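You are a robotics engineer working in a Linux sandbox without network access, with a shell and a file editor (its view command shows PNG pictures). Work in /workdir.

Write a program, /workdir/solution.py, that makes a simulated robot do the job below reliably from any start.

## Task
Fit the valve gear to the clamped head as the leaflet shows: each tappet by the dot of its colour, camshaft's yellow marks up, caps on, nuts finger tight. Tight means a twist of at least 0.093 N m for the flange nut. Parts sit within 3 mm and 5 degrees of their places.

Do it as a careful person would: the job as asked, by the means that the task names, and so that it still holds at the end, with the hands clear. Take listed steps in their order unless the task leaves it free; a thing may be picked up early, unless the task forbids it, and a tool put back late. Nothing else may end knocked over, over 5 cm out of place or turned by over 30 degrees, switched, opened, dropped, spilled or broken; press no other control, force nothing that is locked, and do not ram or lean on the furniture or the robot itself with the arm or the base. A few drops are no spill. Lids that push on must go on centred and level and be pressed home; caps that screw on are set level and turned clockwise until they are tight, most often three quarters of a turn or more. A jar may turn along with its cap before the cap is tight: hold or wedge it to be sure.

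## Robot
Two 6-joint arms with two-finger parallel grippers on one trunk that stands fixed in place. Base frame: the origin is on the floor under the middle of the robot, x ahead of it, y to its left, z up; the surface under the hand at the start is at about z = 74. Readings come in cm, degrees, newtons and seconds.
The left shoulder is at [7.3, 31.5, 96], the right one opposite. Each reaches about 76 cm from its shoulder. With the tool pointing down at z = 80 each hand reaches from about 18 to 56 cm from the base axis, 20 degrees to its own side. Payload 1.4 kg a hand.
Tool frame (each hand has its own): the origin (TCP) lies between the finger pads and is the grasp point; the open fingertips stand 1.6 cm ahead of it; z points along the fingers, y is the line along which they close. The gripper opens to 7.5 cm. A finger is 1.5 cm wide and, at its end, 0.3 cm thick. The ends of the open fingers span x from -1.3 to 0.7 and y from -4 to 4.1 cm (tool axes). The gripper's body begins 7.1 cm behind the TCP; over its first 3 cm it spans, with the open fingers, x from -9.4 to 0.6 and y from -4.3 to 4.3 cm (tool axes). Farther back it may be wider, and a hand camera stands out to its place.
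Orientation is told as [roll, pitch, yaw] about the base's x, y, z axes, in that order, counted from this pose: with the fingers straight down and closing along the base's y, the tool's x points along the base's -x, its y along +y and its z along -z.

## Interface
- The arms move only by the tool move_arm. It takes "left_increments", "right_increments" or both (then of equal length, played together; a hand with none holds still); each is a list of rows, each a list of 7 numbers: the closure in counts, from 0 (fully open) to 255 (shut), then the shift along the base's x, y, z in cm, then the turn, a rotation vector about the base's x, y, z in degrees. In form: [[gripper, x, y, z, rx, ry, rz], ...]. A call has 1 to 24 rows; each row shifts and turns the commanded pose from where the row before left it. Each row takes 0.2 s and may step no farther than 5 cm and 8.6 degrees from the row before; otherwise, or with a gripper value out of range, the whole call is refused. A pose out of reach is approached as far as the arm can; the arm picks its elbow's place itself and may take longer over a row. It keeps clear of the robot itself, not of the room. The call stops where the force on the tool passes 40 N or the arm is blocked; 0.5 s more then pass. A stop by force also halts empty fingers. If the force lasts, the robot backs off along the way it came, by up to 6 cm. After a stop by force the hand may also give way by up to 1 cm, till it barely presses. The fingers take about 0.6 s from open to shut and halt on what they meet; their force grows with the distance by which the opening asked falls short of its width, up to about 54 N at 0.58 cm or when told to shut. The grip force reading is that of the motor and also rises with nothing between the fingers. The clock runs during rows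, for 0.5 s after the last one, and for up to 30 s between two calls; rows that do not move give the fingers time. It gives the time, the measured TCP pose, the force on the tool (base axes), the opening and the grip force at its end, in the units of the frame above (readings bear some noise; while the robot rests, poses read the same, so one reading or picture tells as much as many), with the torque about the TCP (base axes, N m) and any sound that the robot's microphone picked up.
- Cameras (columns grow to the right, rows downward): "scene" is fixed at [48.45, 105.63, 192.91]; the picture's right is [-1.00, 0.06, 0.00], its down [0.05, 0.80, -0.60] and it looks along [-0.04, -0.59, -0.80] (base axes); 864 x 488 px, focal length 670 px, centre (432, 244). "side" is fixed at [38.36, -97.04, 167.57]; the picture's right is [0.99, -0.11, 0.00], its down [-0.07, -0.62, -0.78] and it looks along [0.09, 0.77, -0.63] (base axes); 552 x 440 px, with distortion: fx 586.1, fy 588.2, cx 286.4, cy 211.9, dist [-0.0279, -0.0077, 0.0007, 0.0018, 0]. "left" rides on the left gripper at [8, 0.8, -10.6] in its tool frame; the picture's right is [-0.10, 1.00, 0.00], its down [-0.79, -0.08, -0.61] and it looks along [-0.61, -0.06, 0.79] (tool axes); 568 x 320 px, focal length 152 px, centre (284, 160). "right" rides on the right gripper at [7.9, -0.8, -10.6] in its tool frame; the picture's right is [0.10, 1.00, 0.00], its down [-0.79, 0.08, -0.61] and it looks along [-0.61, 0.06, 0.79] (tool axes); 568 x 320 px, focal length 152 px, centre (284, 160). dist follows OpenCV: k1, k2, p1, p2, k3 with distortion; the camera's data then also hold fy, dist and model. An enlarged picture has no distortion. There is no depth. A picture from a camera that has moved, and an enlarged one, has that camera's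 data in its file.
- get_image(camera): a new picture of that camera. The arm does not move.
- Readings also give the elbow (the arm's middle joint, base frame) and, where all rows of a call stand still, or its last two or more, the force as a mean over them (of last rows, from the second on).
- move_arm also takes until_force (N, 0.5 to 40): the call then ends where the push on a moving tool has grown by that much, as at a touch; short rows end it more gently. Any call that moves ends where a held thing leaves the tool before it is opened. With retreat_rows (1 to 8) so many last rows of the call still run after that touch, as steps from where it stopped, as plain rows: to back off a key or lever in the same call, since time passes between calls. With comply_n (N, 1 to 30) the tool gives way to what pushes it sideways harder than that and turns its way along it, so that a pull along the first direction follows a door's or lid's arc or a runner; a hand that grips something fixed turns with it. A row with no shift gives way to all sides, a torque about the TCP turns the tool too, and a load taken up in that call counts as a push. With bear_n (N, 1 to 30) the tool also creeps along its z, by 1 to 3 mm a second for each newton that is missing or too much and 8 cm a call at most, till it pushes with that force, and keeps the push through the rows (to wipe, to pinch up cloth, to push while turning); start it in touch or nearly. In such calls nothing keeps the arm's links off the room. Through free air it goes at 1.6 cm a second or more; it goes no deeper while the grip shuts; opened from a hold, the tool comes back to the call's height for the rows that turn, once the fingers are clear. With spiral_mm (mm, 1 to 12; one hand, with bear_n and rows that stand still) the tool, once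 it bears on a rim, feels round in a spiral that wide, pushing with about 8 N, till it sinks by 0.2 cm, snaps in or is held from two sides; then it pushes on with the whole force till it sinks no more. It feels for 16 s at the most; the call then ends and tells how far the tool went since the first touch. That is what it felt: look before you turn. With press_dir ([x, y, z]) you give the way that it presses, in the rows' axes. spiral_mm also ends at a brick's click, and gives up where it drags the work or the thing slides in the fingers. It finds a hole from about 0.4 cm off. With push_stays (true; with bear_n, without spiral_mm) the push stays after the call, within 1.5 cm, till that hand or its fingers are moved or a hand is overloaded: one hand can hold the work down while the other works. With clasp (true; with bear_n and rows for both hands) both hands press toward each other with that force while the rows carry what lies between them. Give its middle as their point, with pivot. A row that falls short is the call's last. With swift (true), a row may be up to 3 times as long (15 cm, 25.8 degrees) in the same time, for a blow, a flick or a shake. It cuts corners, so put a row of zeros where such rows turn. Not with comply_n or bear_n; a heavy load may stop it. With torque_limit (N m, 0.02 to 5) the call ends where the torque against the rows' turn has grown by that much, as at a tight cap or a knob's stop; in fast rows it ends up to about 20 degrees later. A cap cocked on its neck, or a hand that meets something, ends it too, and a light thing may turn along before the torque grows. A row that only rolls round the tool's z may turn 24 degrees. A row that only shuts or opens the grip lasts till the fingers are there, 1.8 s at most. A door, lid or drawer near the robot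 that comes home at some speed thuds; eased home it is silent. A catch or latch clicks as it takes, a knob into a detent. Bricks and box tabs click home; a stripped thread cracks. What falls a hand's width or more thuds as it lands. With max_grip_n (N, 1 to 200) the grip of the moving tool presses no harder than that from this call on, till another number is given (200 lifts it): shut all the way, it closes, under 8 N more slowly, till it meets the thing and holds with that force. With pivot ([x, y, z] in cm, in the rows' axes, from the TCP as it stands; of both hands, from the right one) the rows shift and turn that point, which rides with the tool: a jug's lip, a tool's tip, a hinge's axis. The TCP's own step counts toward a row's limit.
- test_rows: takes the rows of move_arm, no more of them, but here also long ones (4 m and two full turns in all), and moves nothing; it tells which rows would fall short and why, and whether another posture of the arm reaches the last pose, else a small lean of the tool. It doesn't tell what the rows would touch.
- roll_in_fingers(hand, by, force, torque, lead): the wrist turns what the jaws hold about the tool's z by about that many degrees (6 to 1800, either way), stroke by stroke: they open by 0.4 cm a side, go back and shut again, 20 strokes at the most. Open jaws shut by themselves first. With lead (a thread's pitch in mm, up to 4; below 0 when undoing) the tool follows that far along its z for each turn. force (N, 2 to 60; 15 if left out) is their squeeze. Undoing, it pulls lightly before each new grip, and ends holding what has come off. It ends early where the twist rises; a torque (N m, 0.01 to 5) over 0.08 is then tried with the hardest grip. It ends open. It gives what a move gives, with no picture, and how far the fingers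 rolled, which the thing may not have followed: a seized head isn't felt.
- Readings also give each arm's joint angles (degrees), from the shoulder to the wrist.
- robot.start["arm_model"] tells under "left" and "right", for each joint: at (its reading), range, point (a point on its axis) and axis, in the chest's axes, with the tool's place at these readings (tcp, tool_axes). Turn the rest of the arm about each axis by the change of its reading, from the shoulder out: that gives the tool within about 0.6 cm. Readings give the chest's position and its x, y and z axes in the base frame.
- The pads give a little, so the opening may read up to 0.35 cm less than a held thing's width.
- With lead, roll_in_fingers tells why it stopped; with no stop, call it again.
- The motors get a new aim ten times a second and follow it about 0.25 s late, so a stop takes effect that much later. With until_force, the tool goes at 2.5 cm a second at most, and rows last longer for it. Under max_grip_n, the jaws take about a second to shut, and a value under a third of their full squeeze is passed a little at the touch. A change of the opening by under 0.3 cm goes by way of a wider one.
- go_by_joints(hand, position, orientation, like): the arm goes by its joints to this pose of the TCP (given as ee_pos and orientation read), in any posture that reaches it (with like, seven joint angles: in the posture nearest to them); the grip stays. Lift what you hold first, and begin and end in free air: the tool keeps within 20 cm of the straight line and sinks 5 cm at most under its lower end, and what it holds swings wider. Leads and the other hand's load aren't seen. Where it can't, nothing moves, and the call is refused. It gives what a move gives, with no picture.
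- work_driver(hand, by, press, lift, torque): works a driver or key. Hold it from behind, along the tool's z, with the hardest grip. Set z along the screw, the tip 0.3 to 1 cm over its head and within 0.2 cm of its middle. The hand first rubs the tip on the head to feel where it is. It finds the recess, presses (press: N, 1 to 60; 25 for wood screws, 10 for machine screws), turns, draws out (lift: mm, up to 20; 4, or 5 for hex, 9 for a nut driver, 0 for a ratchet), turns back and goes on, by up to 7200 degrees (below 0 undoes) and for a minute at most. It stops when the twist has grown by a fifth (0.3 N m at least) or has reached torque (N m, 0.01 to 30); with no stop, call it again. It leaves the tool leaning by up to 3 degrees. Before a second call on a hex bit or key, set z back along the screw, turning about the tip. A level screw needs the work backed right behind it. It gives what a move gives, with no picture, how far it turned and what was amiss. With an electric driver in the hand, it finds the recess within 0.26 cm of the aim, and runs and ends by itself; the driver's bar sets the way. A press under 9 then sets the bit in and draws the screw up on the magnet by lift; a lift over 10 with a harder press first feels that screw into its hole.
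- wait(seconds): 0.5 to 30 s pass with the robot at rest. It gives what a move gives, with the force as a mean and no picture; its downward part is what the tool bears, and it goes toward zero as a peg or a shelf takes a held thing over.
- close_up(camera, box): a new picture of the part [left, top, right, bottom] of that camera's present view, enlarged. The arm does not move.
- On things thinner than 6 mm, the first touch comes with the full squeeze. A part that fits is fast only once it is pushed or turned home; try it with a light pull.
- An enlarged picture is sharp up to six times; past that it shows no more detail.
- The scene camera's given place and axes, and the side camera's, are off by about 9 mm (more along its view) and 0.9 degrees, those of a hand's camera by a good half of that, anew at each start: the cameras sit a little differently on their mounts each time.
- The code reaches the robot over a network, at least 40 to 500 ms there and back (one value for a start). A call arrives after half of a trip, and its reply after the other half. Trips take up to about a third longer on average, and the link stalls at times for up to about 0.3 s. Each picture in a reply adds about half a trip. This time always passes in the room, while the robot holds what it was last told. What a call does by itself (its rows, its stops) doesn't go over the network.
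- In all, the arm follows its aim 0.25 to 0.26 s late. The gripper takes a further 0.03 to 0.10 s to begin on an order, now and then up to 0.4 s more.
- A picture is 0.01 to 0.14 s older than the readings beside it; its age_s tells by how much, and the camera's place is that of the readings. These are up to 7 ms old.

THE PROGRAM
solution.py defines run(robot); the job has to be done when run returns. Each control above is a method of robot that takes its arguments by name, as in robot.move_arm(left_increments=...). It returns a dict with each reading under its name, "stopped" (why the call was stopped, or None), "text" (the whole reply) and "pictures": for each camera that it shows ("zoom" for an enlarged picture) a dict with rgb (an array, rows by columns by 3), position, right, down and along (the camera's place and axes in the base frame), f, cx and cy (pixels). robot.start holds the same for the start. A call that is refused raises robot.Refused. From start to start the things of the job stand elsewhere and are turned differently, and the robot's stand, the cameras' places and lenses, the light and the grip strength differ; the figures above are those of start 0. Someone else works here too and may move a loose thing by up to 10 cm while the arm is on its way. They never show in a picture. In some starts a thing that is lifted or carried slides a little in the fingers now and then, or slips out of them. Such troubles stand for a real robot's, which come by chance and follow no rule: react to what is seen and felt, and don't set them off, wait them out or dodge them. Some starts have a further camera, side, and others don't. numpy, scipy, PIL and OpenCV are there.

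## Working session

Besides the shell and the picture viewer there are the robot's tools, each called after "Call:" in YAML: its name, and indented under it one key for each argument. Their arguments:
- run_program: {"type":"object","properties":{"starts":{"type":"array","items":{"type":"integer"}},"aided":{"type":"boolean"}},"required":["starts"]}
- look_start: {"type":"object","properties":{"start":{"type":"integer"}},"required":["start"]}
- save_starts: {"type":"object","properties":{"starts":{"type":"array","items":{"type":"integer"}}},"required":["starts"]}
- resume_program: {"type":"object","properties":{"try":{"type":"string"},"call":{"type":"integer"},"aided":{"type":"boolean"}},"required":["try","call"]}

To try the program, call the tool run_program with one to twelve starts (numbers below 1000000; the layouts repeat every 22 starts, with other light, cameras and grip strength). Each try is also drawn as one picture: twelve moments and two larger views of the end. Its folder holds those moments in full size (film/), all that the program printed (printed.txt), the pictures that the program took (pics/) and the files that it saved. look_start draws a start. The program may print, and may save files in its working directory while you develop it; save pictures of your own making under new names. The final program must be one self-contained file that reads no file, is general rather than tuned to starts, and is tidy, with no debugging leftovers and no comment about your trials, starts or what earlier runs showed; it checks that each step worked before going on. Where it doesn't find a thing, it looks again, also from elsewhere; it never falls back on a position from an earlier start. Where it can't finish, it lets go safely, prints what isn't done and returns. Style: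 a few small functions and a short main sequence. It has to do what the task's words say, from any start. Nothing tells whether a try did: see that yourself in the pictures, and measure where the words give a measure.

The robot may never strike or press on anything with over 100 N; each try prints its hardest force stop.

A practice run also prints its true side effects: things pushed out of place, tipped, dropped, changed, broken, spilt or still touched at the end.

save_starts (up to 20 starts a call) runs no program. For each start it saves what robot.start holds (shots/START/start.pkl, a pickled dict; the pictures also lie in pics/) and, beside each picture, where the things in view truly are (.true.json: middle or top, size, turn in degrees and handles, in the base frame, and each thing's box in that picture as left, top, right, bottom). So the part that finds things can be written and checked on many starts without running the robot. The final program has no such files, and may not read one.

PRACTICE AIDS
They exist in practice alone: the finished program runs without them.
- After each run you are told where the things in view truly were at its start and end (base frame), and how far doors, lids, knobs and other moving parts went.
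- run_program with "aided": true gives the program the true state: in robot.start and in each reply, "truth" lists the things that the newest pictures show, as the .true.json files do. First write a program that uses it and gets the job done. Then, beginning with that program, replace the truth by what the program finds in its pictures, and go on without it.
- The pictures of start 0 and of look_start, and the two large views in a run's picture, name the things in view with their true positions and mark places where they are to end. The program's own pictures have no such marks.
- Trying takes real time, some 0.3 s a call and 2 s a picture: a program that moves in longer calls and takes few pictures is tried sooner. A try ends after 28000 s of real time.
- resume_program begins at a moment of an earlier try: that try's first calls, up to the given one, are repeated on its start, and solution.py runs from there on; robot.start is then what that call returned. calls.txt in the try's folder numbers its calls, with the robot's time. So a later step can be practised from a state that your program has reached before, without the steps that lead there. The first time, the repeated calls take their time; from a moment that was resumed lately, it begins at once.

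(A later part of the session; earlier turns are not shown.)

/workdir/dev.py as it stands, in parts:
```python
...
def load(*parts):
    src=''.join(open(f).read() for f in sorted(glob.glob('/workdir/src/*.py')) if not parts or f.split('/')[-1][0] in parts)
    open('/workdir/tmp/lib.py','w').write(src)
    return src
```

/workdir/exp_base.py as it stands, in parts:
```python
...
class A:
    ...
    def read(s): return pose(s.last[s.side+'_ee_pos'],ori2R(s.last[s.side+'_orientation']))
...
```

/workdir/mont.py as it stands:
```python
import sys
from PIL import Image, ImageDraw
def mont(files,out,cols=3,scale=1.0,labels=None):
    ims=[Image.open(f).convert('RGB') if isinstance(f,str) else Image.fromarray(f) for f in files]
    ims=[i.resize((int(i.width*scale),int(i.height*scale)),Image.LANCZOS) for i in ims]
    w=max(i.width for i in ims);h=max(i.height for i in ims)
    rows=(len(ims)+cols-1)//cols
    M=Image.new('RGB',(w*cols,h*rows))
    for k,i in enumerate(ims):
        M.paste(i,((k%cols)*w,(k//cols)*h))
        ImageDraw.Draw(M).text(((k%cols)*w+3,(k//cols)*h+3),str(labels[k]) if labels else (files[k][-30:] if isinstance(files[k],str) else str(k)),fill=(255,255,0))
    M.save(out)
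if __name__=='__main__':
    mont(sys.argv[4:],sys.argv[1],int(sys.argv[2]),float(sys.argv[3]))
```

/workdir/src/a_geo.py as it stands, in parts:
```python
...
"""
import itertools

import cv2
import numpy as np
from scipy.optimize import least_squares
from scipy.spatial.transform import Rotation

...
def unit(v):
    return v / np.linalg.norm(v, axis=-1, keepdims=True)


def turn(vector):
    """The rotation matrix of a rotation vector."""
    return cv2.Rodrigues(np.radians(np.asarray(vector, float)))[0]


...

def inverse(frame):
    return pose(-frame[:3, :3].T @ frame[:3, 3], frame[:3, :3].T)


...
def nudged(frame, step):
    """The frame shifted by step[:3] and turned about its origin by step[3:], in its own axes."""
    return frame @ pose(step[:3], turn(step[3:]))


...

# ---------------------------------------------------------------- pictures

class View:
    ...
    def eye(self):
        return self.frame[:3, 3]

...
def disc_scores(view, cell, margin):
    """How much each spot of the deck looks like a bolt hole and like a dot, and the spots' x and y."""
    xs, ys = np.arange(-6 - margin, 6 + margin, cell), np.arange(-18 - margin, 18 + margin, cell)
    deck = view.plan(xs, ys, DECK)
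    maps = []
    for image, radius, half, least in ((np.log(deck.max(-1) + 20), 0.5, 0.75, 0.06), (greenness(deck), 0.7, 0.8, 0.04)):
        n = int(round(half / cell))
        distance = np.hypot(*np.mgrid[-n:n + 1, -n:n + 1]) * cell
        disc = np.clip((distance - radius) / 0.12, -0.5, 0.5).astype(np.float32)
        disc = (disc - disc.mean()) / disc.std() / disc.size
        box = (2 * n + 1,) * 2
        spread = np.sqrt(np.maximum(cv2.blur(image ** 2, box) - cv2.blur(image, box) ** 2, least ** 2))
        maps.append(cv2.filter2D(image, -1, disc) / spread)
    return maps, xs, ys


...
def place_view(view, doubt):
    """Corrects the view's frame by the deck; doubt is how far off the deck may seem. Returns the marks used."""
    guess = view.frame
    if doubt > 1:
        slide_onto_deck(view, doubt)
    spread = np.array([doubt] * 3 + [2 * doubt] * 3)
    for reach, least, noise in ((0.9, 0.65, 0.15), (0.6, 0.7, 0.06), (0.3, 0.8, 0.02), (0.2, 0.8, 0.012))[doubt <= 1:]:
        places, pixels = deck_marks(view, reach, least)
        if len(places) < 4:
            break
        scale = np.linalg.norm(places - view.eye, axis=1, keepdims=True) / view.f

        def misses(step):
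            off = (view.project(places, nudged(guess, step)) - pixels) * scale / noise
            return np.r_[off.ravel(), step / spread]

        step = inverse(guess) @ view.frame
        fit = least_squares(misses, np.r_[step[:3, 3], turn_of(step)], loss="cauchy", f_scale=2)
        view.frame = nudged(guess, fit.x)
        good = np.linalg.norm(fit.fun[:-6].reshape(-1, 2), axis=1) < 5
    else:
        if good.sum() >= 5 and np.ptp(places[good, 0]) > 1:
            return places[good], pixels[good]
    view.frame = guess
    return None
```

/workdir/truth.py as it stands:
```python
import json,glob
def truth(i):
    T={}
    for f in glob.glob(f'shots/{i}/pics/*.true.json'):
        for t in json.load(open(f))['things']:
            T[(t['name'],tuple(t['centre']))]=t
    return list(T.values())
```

View /workdir/start0/pics/000_scene.png

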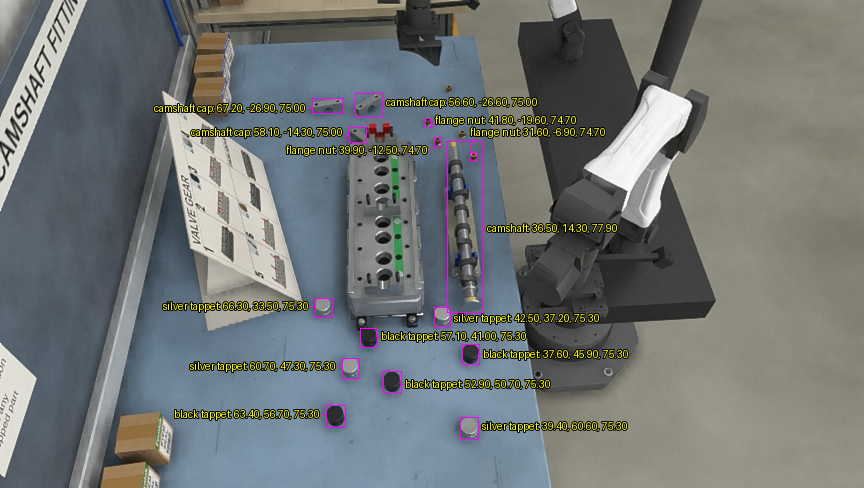

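```bash
cd /workdir && ls runs/004_start11/pics runs/005_start11/pics runs/003_start14 runs/006_start9/pics | head -120; cat runs/010_start31/*.txt | head -40; python3 -c "
from truth import truth
for t in truth(0): print(t)
"
```

```text
runs/003_start14:
pics

runs/004_start11/pics:
000_left.json
000_left.png
000_right.json
000_right.png
000_scene.json
000_scene.png
000_side.json
000_side.png
001_zoom.json
001_zoom.png
002_zoom.json
002_zoom.png
003_zoom.json
003_zoom.png
004_zoom.json
004_zoom.png
005_zoom.json
005_zoom.png
006_zoom.json
006_zoom.png
007_zoom.json
007_zoom.png
008_zoom.json
008_zoom.png
009_zoom.json
009_zoom.png
010_zoom.json
010_zoom.png
011_zoom.json
011_zoom.png

runs/005_start11/pics:
000_left.json
000_left.png
000_right.json
000_right.png
000_scene.json
000_scene.png
000_side.json
000_side.png
002_right.json
002_right.png
004_right.json
004_right.png
005_zoom.json
005_zoom.png
006_zoom.json
006_zoom.png
038_zoom.json
038_zoom.png
041_right.json
041_right.png
042_scene.json
042_scene.png

runs/006_start9/pics:
000_left.json
000_left.png
000_right.json
000_right.png
000_scene.json
000_scene.png
000_side.json
000_side.png
003_zoom.json
003_zoom.png
004_zoom.json
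004_zoom.png
006_zoom.json
006_zoom.png
007_zoom.json
007_zoom.png
008_zoom.json
008_zoom.png
009_zoom.json
009_zoom.png
010_zoom.json
010_zoom.png
011_zoom.json
011_zoom.png
014_right.json
014_right.png
015_zoom.json
015_zoom.png
016_zoom.json
016_zoom.png
017_zoom.json
017_zoom.png
019_right.json
019_right.png
020_zoom.json
020_zoom.png
021_zoom.json
021_zoom.png
023_zoom.json
023_zoom.png
025_right.json
025_right.png
026_zoom.json
026_zoom.png
027_zoom.json
027_zoom.png
028_zoom.json
028_zoom.png
031_right.json
031_right.png
032_zoom.json
032_zoom.png
033_zoom.json
033_zoom.png
034_zoom.json
034_zoom.png
036_right.json
036_right.png
038_zoom.json
038_zoom.png
1 3.2 s move_arm
2 6.6 s move_arm
3 10.4 s move_arm
4 10.9 s get_image
5 11.7 s close_up
6 12.7 s close_up
7 13.4 s close_up
8 15.7 s move_arm
9 16.2 s get_image
10 16.9 s close_up
11 18.0 s close_up
12 18.8 s close_up
13 23.6 s move_arm
14 24.2 s get_image
15 24.9 s close_up
16 25.7 s close_up
17 30.2 s move_arm
18 33.0 s move_arm
19 36.9 s move_arm
20 37.5 s get_image
21 38.3 s close_up
22 39.1 s close_up
23 39.8 s close_up
24 41.9 s move_arm
25 42.5 s get_image
26 43.2 s close_up
27 44.0 s close_up
28 44.8 s close_up
29 49.7 s move_arm
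30 50.3 s get_image
31 51.4 s close_up
32 52.2 s close_up
33 56.8 s move_arm
34 59.6 s move_arm
9
10
None
13
None
None
{'name': 'camshaft', 'centre': [36.5, 14.3, 77.9], 'size': [45.2, 4.2, 4.2], 'yaw': -90.0, 'tilt': 0, 'foot_top_z': [75.8, 80.0], 'box': [100, 141, 246, 157]}
{'name': 'silver tappet', 'centre': [42.5, 37.2, 75.3], 'size': [3.1, 3.1, 2.6], 'yaw': -37.0, 'tilt': 0, 'foot_top_z': [74.0, 76.6], 'box': [251, 154, 258, 166]}
{'name': 'black tappet', 'centre': [37.6, 45.9, 75.3], 'size': [3.1, 3.1, 2.6], 'yaw': 142.0, 'tilt': 0, 'foot_top_z': [74.0, 76.6], 'box': [273, 140, 284, 153]}
{'name': 'black tappet', 'centre': [57.1, 41.0, 75.3], 'size': [3.1, 3.1, 2.6], 'yaw': -111.0, 'tilt': 0, 'foot_top_z': [74.0, 76.6], 'box': [265, 185, 274, 195]}
{'name': 'silver tappet', 'centre': [39.4, 60.6, 75.3], 'size': [3.1, 3.1, 2.6], 'yaw': 156.0, 'tilt': 0, 'foot_top_z': [74.0, 76.6]}
{'name': 'silver tappet', 'centre': [60.7, 47.3, 75.3], 'size': [3.1, 3.1, 2.6], 'yaw': -120.0, 'tilt': 0, 'foot_top_z': [74.0, 76.6], 'box': [282, 191, 291, 202]}
{'name': 'black tappet', 'centre': [52.9, 50.7, 75.3], 'size': [3.1, 3.1, 2.6], 'yaw': -57.0, 'tilt': 0, 'foot_top_z': [74.0, 76.6], 'box': [291, 177, 300, 188]}
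{'name': 'black tappet', 'centre': [63.4, 56.7, 75.3], 'size': [3.1, 3.1, 2.6], 'yaw': -175.0, 'tilt': 0, 'foot_top_z': [74.0, 76.6], 'box': [307, 196, 315, 206]}
{'name': 'silver tappet', 'centre': [66.3, 33.5, 75.3], 'size': [3.1, 3.1, 2.6], 'yaw': 94.0, 'tilt': 0, 'foot_top_z': [74.0, 76.6]}
{'name': 'camshaft cap', 'centre': [58.1, -14.3, 75.0], 'size': [1.8, 7.6, 2.0], 'yaw': -135.0, 'tilt': 0, 'foot_top_z': [74.0, 76.0]}
{'name': 'camshaft cap', 'centre': [56.6, -26.6, 75.0], 'size': [1.8, 7.6, 2.0], 'yaw': -51.0, 'tilt': 0, 'foot_top_z': [74.0, 76.0], 'box': [96, 178, 122, 193]}
{'name': 'camshaft cap', 'centre': [67.2, -26.9, 75.0], 'size': [1.8, 7.6, 2.0], 'yaw': 100.0, 'tilt': 0, 'foot_top_z': [74.0, 76.0]}
{'name': 'flange nut', 'centre': [31.6, -6.9, 74.7], 'size': [1.7, 1.7, 1.4], 'yaw': -83.0, 'tilt': 0, 'foot_top_z': [74.0, 75.3], 'box': [101, 127, 112, 133]}
{'name': 'flange nut', 'centre': [50.6, -14.8, 74.7], 'size': [1.7, 1.7, 1.4], 'yaw': -23.0, 'tilt': 0, 'foot_top_z': [74.0, 75.3]}
{'name': 'flange nut', 'centre': [39.9, -12.5, 74.7], 'size': [1.7, 1.7, 1.4], 'yaw': 158.0, 'tilt': 0, 'foot_top_z': [74.0, 75.3]}
{'name': 'flange nut', 'centre': [41.8, -19.6, 74.7], 'size': [1.7, 1.7, 1.4], 'yaw': 83.0, 'tilt': 0, 'foot_top_z': [74.0, 75.3], 'box': [92, 154, 101, 160]}
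```

```bash
cd /workdir && python3 -c "
from mont import mont
mont([f'shots/{i}/pics/000_scene.png' for i in (2,4,7,10,14,16)],'tmp/m1.png',2,1.0)
"; ls shots/2/pics
```

```text
000_left.json
000_left.png
000_left.true.json
000_right.json
000_right.png
000_right.true.json
000_scene.json
000_scene.png
000_scene.true.json
000_side.json
000_side.png
000_side.true.json
```

View /workdir/tmp/m1.png

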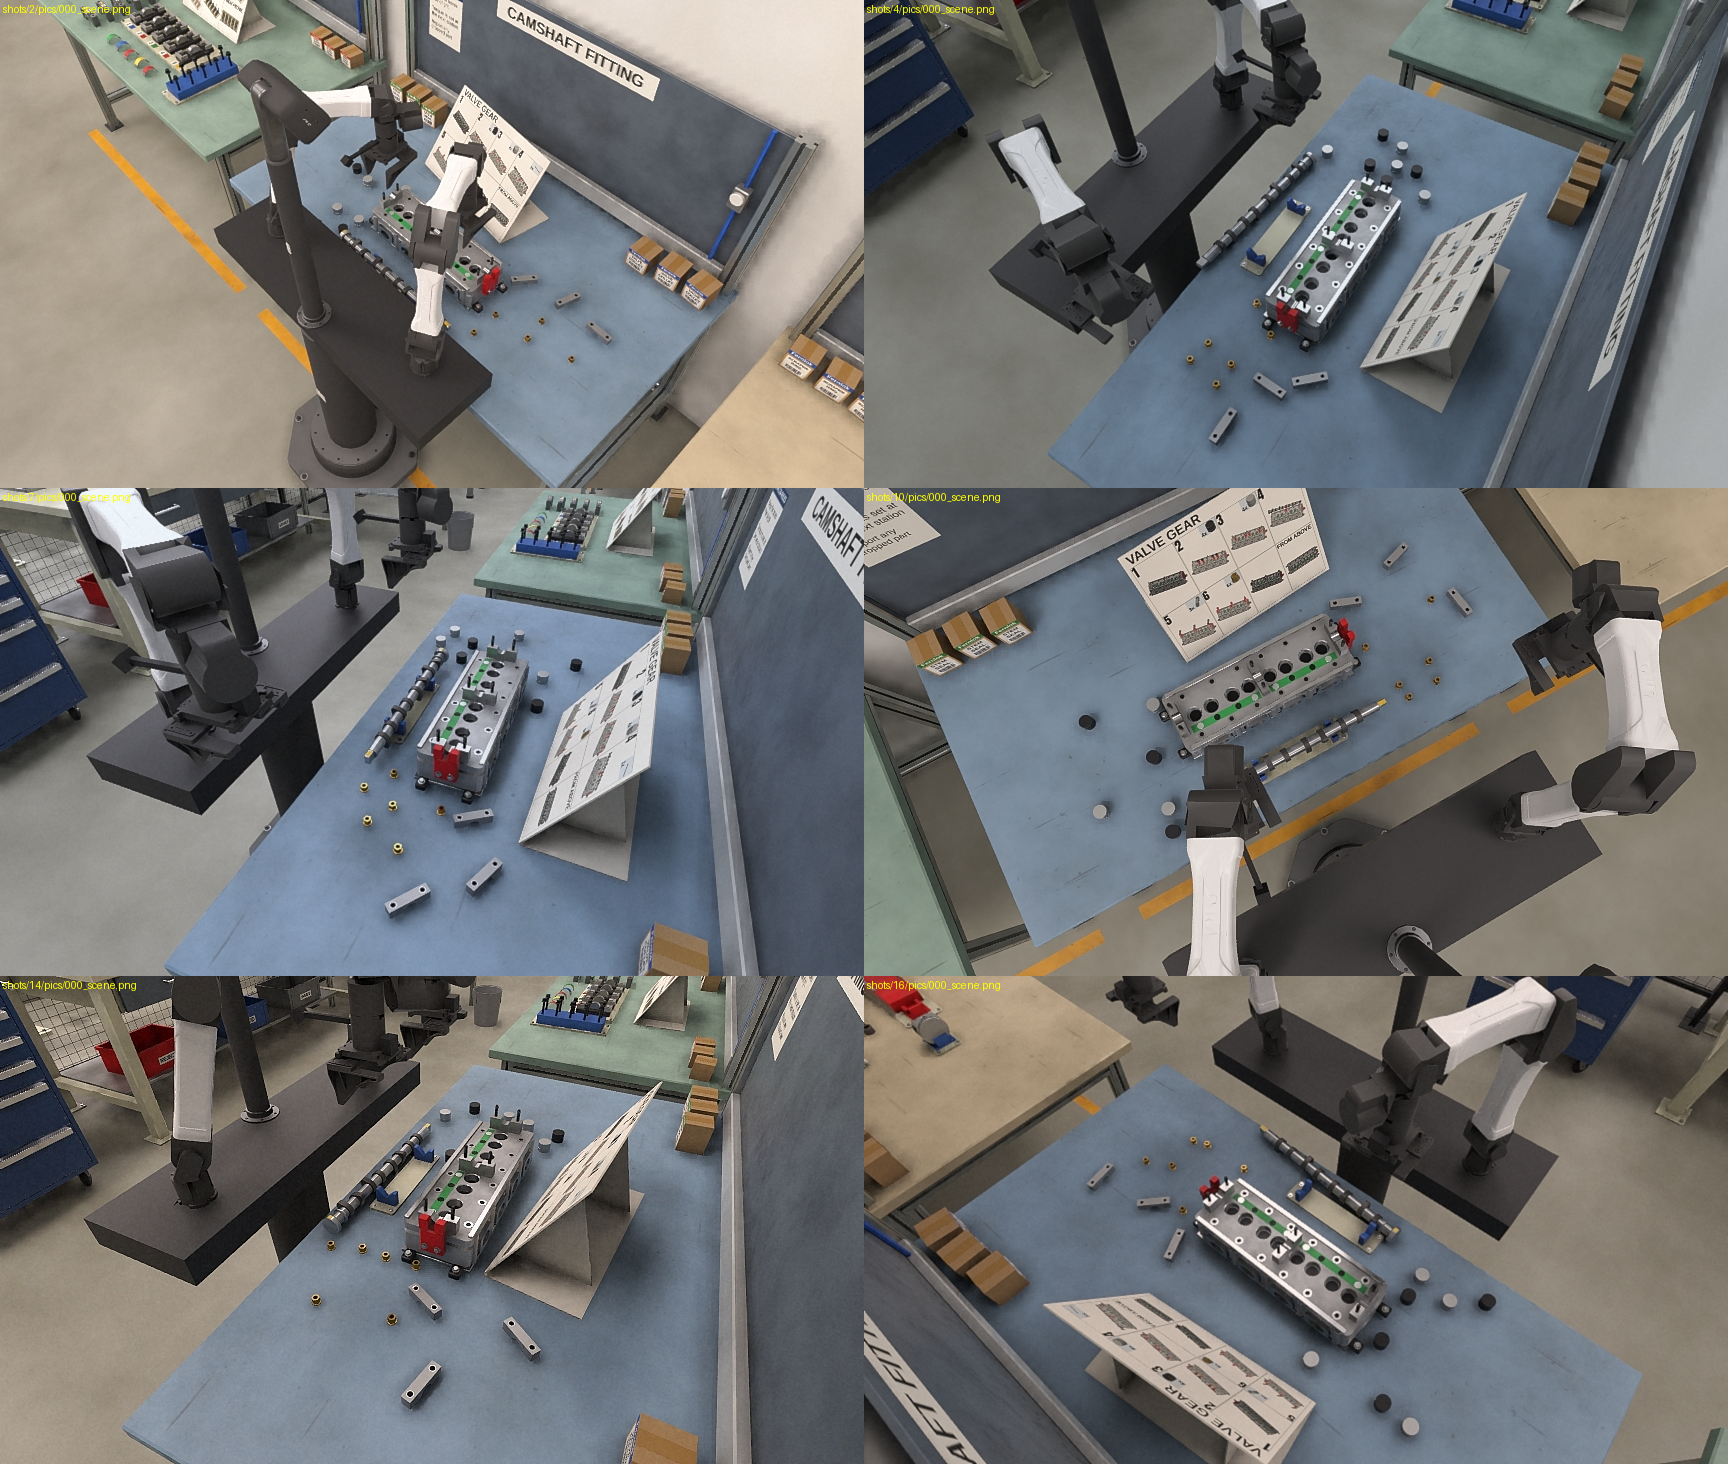

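```bash
cd /workdir && python3 -c "
from mont import mont
import glob
f=sorted(glob.glob('runs/006_start9/pics/*zoom.png'))
print(len(f))
mont(f[8:32:2],'tmp/m1.png',3,1.0)
"
```

```text
50
```

View /workdir/tmp/m1.png

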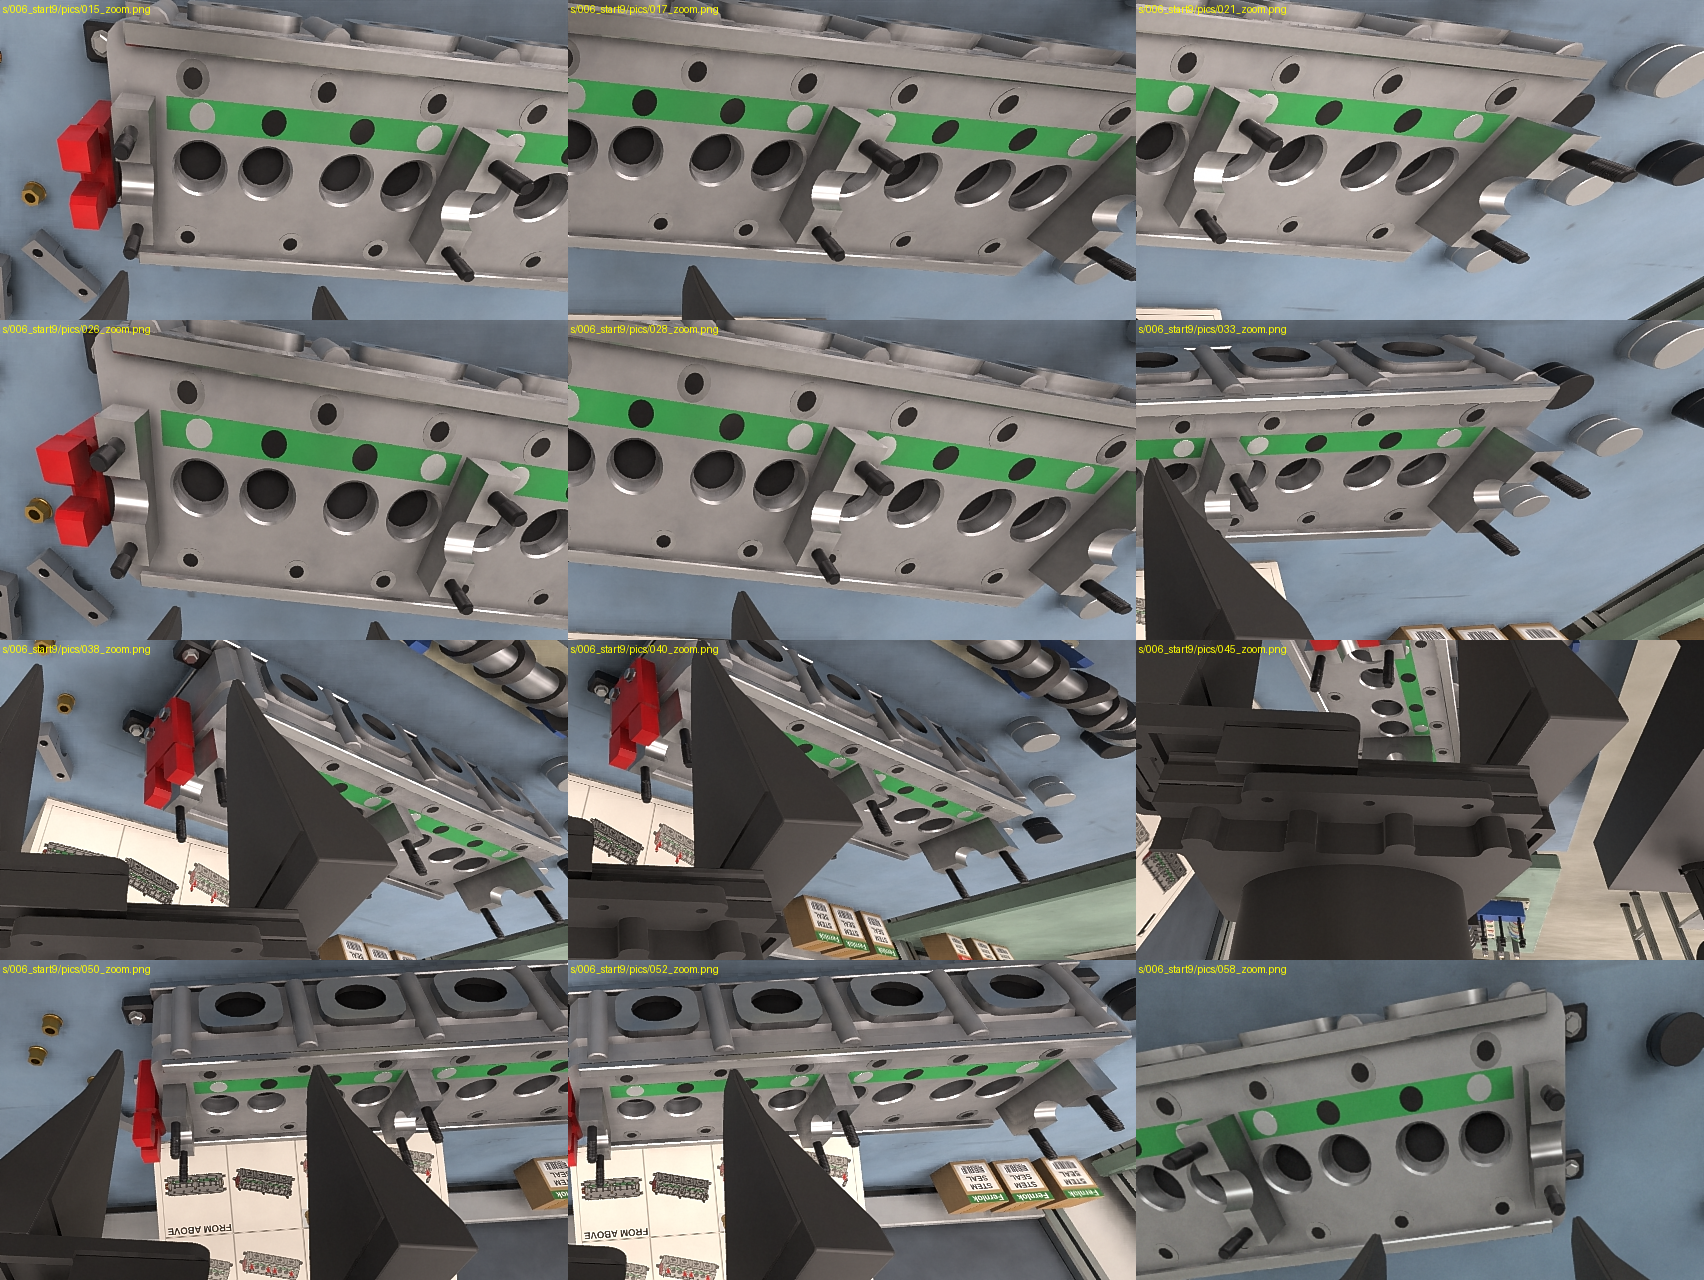

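```bash
cd /workdir && python3 - <<'E'
s=open('src/a_geo.py').read()
a=s.index('def turn(vector):'); b=s.index('# ---------------------------------------------------------------- pictures')
s=s[:a]+'''def turn(vectors):
    """The rotation matrices of rotation vectors."""
    vectors = np.array(vectors, float)
    return Rotation.from_rotvec(vectors.reshape(-1, 3), degrees=True).as_matrix().reshape(vectors.shape + (3,))


def turn_of(frames):
    vectors = Rotation.from_matrix(frames[..., :3, :3].reshape(-1, 3, 3)).as_rotvec(degrees=True)
    return vectors.reshape(frames.shape[:-2] + (3,))


def pose(position=(0, 0, 0), rotation=np.eye(3)):
    """Frames as 4 x 4 matrices. Like the functions below, it takes one or a whole stack."""
    frames = np.zeros(np.broadcast_shapes(np.shape(position)[:-1], rotation.shape[:-2]) + (4, 4))
    frames[..., :3, :3], frames[..., :3, 3], frames[..., 3, 3] = rotation[..., :3, :3], position, 1
    return frames


def turned(vectors):
    return pose(rotation=turn(vectors))


def frame_of(step):
    """The frame of six numbers: a shift and a rotation vector."""
    return pose(step[..., :3], turn(step[..., 3:]))


def step_of(frames):
    return np.concatenate([frames[..., :3, 3], turn_of(frames)], -1)


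def carry(frames, points):
    shifts = frames[:3, 3] if frames.ndim == 2 else frames[..., None, :3, 3]
    return np.asarray(points, float) @ np.swapaxes(frames[..., :3, :3], -1, -2) + shifts


def gap(a, b):
    """Distance and angle between frames."""
    step = step_of(inv(a) @ b)
    return norm(step[..., :3], axis=-1), norm(step[..., 3:], axis=-1)


def angle_between(a, b):
    return np.degrees(np.arccos(np.clip((unit(a) * unit(b)).sum(-1), -1, 1)))


def combinations(*values):
    """Every way to take one value from each list, a row each."""
    return np.stack(np.meshgrid(*values, indexing="ij"), -1).reshape(-1, len(values)).astype(float)


def spread(reach, step):
    return np.arange(-reach, reach + step / 2, step)


'''+s[b:]
s=s.replace('import itertools\n\n','').replace('from scipy.optimize','from numpy.linalg import inv, norm\nfrom scipy.optimize').replace('from scipy.spatial.transform','from scipy.spatial import ConvexHull\nfrom scipy.spatial.transform')
s=s.replace('inverse(','inv(').replace('np.linalg.norm(','norm(').replace('nudged(guess, step)','guess @ frame_of(step)').replace('nudged(guess, fit.x)','guess @ frame_of(fit.x)')
s=s.replace('''        step = inv(guess) @ view.frame
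        fit = least_squares(misses, np.r_[step[:3, 3], turn_of(step)], loss="cauchy", f_scale=2)''','''        fit = least_squares(misses, step_of(inv(guess) @ view.frame), loss="cauchy", f_scale=2)''')
s=s.replace('spread = np.sqrt','contrast = np.sqrt').replace('disc) / spread','disc) / contrast').replace('spread = np.array([doubt]','slack = np.array([doubt]').replace('step / spread','step / slack')
open('src/a_geo.py','w').write(s)
E
cat > src/b_kin.py <<'E'
# ---------------------------------------------------------------- the arms' geometry

DOWN = np.diag([-1.0, 1.0, -1.0, 1.0])
SHOULDERS = {"left": np.array([6.0, 30.0, 96.0]), "right": np.array([6.0, -30.0, 96.0])}
UPPER_ARM, FOREARM, ELBOW_BEND, WRIST, HAND, CRANK = 26.4, 25.22, 13.77, 7.4, 16.63, 4.4
JOINT_AXES = np.array([Z, Y, Y, Y, -X, Z])
JOINT_STEPS = np.array([0 * X, 2 * X, UPPER_ARM * Z, FOREARM * Z, WRIST * Z, 0 * Z])
JOINT_ZEROS = np.array([0, 0, -ELBOW_BEND, ELBOW_BEND, 0, 0])
JOINT_RANGE = np.array([[-100, -45, 32, -85, -75, -114], [100, 112, 168, 85, 75, 114]])


def joints_for(tools):
    """Joint angles for tool frames given from the shoulder. Out of reach, the elbow comes out straight."""
    along, across = tools[..., :3, 2], tools[..., :3, 0]
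    wrist = tools[..., :3, 3] - HAND * along - CRANK * across
    swing = np.arctan2(wrist[..., 1], wrist[..., 0])
    out = np.stack([np.cos(swing), np.sin(swing), 0 * swing], -1)
    aside = np.cross(Z, out)
    pitch = np.arctan2((along * out).sum(-1), along[..., 2]) % (2 * np.pi)
    r = (wrist * out).sum(-1) - WRIST * np.sin(pitch) - 2
    h = wrist[..., 2] - WRIST * np.cos(pitch)
    bend = np.arccos(np.clip((r ** 2 + h ** 2 - UPPER_ARM ** 2 - FOREARM ** 2) / (2 * UPPER_ARM * FOREARM), -1, 1))
    lift = np.arctan2(r, h) - np.arctan2(FOREARM * np.sin(bend), UPPER_ARM + FOREARM * np.cos(bend))
    elbow = bend + np.radians(ELBOW_BEND)
    unrolled = np.cross(aside, np.sin(pitch)[..., None] * out + np.cos(pitch)[..., None] * Z)
    roll = np.arctan2((across * np.cross(along, unrolled)).sum(-1), (across * unrolled).sum(-1))
    lean = np.arcsin(np.clip((along * aside).sum(-1), -1, 1))
    return np.degrees(np.stack([swing, lift, elbow, pitch - lift - elbow, lean, roll], -1))


def links(joints):
    """The frames of the six joints and of the tool, from the shoulder."""
    steps = pose(JOINT_STEPS, turn(JOINT_AXES * (joints + JOINT_ZEROS)[..., None]))
    frames = [steps[..., 0, :, :]]
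    for i in range(1, 6):
        frames.append(frames[-1] @ steps[..., i, :, :])
    return frames + [frames[-1] @ pose([CRANK, 0, HAND])]


def levers(joints):
    """The lever by which the hand's weight pulls on each joint."""
    frames = links(joints)
    weight = frames[5][..., :3, 3] + 4 * frames[5][..., :3, 2]
    return np.stack([np.cross(frame[..., :3, :3] @ axis, weight - frame[..., :3, 3])[..., 2]
                     for frame, axis in zip(frames, JOINT_AXES)], -1)


E
python3 -c "import dev;dev.load()"
cat > fitarm2.py <<'E'
from tmp.lib import *
import pickle,sys,time
np.set_printoptions(precision=2,suppress=True,linewidth=200)
for st in (9,12,6):
  H,D,Fi=pickle.load(open(f'runs/008_start{st}/D.pkl','rb'))
  for side in('left','right'):
    d=[e for e in D if e['side']==side and len(e['marks'][0])>=8]
    M=frame_of(step_of(np.array([inv(e['read'])@e['told'] for e in d])).mean(0))
    Q=joints_for(pose(-SHOULDERS[side])@np.array([e['told'] for e in d])@inv(M));L=levers(Q);E=np.array([e['frame'] for e in d])@inv(M)
    def res(x):
        T=pose(SHOULDERS[side])@frame_of(x[:6])@links(Q+x[6:12]+x[12:18]*L)[-1]@frame_of(x[18:])
        return np.r_[(step_of(inv(E)@T)*[1,1,1,.2,.2,.2]).ravel(),x*np.r_[[.05]*6,[.01]*6,[.5]*6,[.03]*6]]
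    t=time.time();s=least_squares(res,np.zeros(24),max_nfev=6);r=s.fun[:-24].reshape(-1,6)
    print(st,side,len(d),np.sqrt((r**2).mean(0))*[10,10,10,5,5,5],time.time()-t);print('   ',*s.x.reshape(4,6)*np.c_[[1,1,100,1]])
print(d[0].keys(),H,d[0]['frame'],d[0]['told'])
E
python3 fitarm2.py
```

```text
9 left 33 [0.61 0.49 0.29 0.1  0.1  0.12] 0.04251742362976074
    [ 1.55 -0.17 -0.49  0.11 -0.78 -0.  ] [-0.   -0.53 -0.34  4.04 -0.73  2.69] [ -0.    -2.51  -0.06  -5.14 -13.93  -0.  ] [-0.08 -0.29 -0.67  0.01  0.02  0.32]
9 right 31 [0.42 0.51 0.2  0.06 0.07 0.11] 0.0275418758392334
    [-1.6   0.04  0.1  -0.06 -0.49  0.01] [ 0.21 -0.48  0.79 -4.03 -0.33  0.52] [ 0.   -1.67  1.75 -4.42 -7.31  0.  ] [ 0.59 -0.02 -0.55 -0.17 -0.2   0.06]
12 left 32 [0.73 0.49 0.29 0.12 0.11 0.12] 0.028324604034423828
    [ 0.25  0.18 -0.39  0.12 -1.05  0.02] [ 0.54 -0.07 -0.32  0.77 -2.56  1.23] [ -0.    -1.79  -0.79  -0.21 -11.35  -0.  ] [ 0.84 -0.61 -1.37 -0.06  0.18  0.18]
12 right 34 [0.62 0.64 0.33 0.08 0.08 0.13] 0.040300846099853516
    [ 0.52  0.16 -0.22 -0.09 -0.84 -0.  ] [-0.11 -0.21  0.68  0.88  0.17 -1.04] [ -0.    -1.65   1.6   -6.18 -11.34  -0.  ] [ 0.32  0.58 -0.7   0.06 -0.46 -0.16]
6 left 31 [0.6  0.71 0.23 0.07 0.08 0.11] 0.02758193016052246
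    [ 1.21 -0.1  -0.47 -0.03 -0.91 -0.02] [-0.62 -0.34  0.02  3.02  1.58 -0.3 ] [  0.    -1.71   0.16  -4.2  -10.23  -0.  ] [ 0.22 -0.28 -0.03  0.29  0.17 -0.01]
6 right 35 [0.53 0.56 0.27 0.11 0.09 0.1 ] 0.02919745445251465
    [-0.83 -0.23 -0.06 -0.01 -1.28 -0.  ] [-0.08  0.08  0.93 -2.73  0.82  1.51] [  0.    -1.68   1.48  -3.14 -11.07   0.  ] [ 0.56  0.02 -0.26  0.04  0.14  0.17]
dict_keys(['side', 'told', 'frame', 'read', 'cmd', 'marks', 'force', 'q0', 'f', 'centre']) [53.5  0.  74. ] [[ -0.33   0.43   0.84  26.06]
 [  0.94   0.16   0.29 -19.69]
 [ -0.01   0.89  -0.46 100.2 ]
 [  0.     0.     0.     1.  ]] [[ -0.35   0.46   0.82  27.14]
 [  0.94   0.2    0.29 -19.92]
 [ -0.03   0.87  -0.5  100.43]
 [  0.     0.     0.     1.  ]]
```

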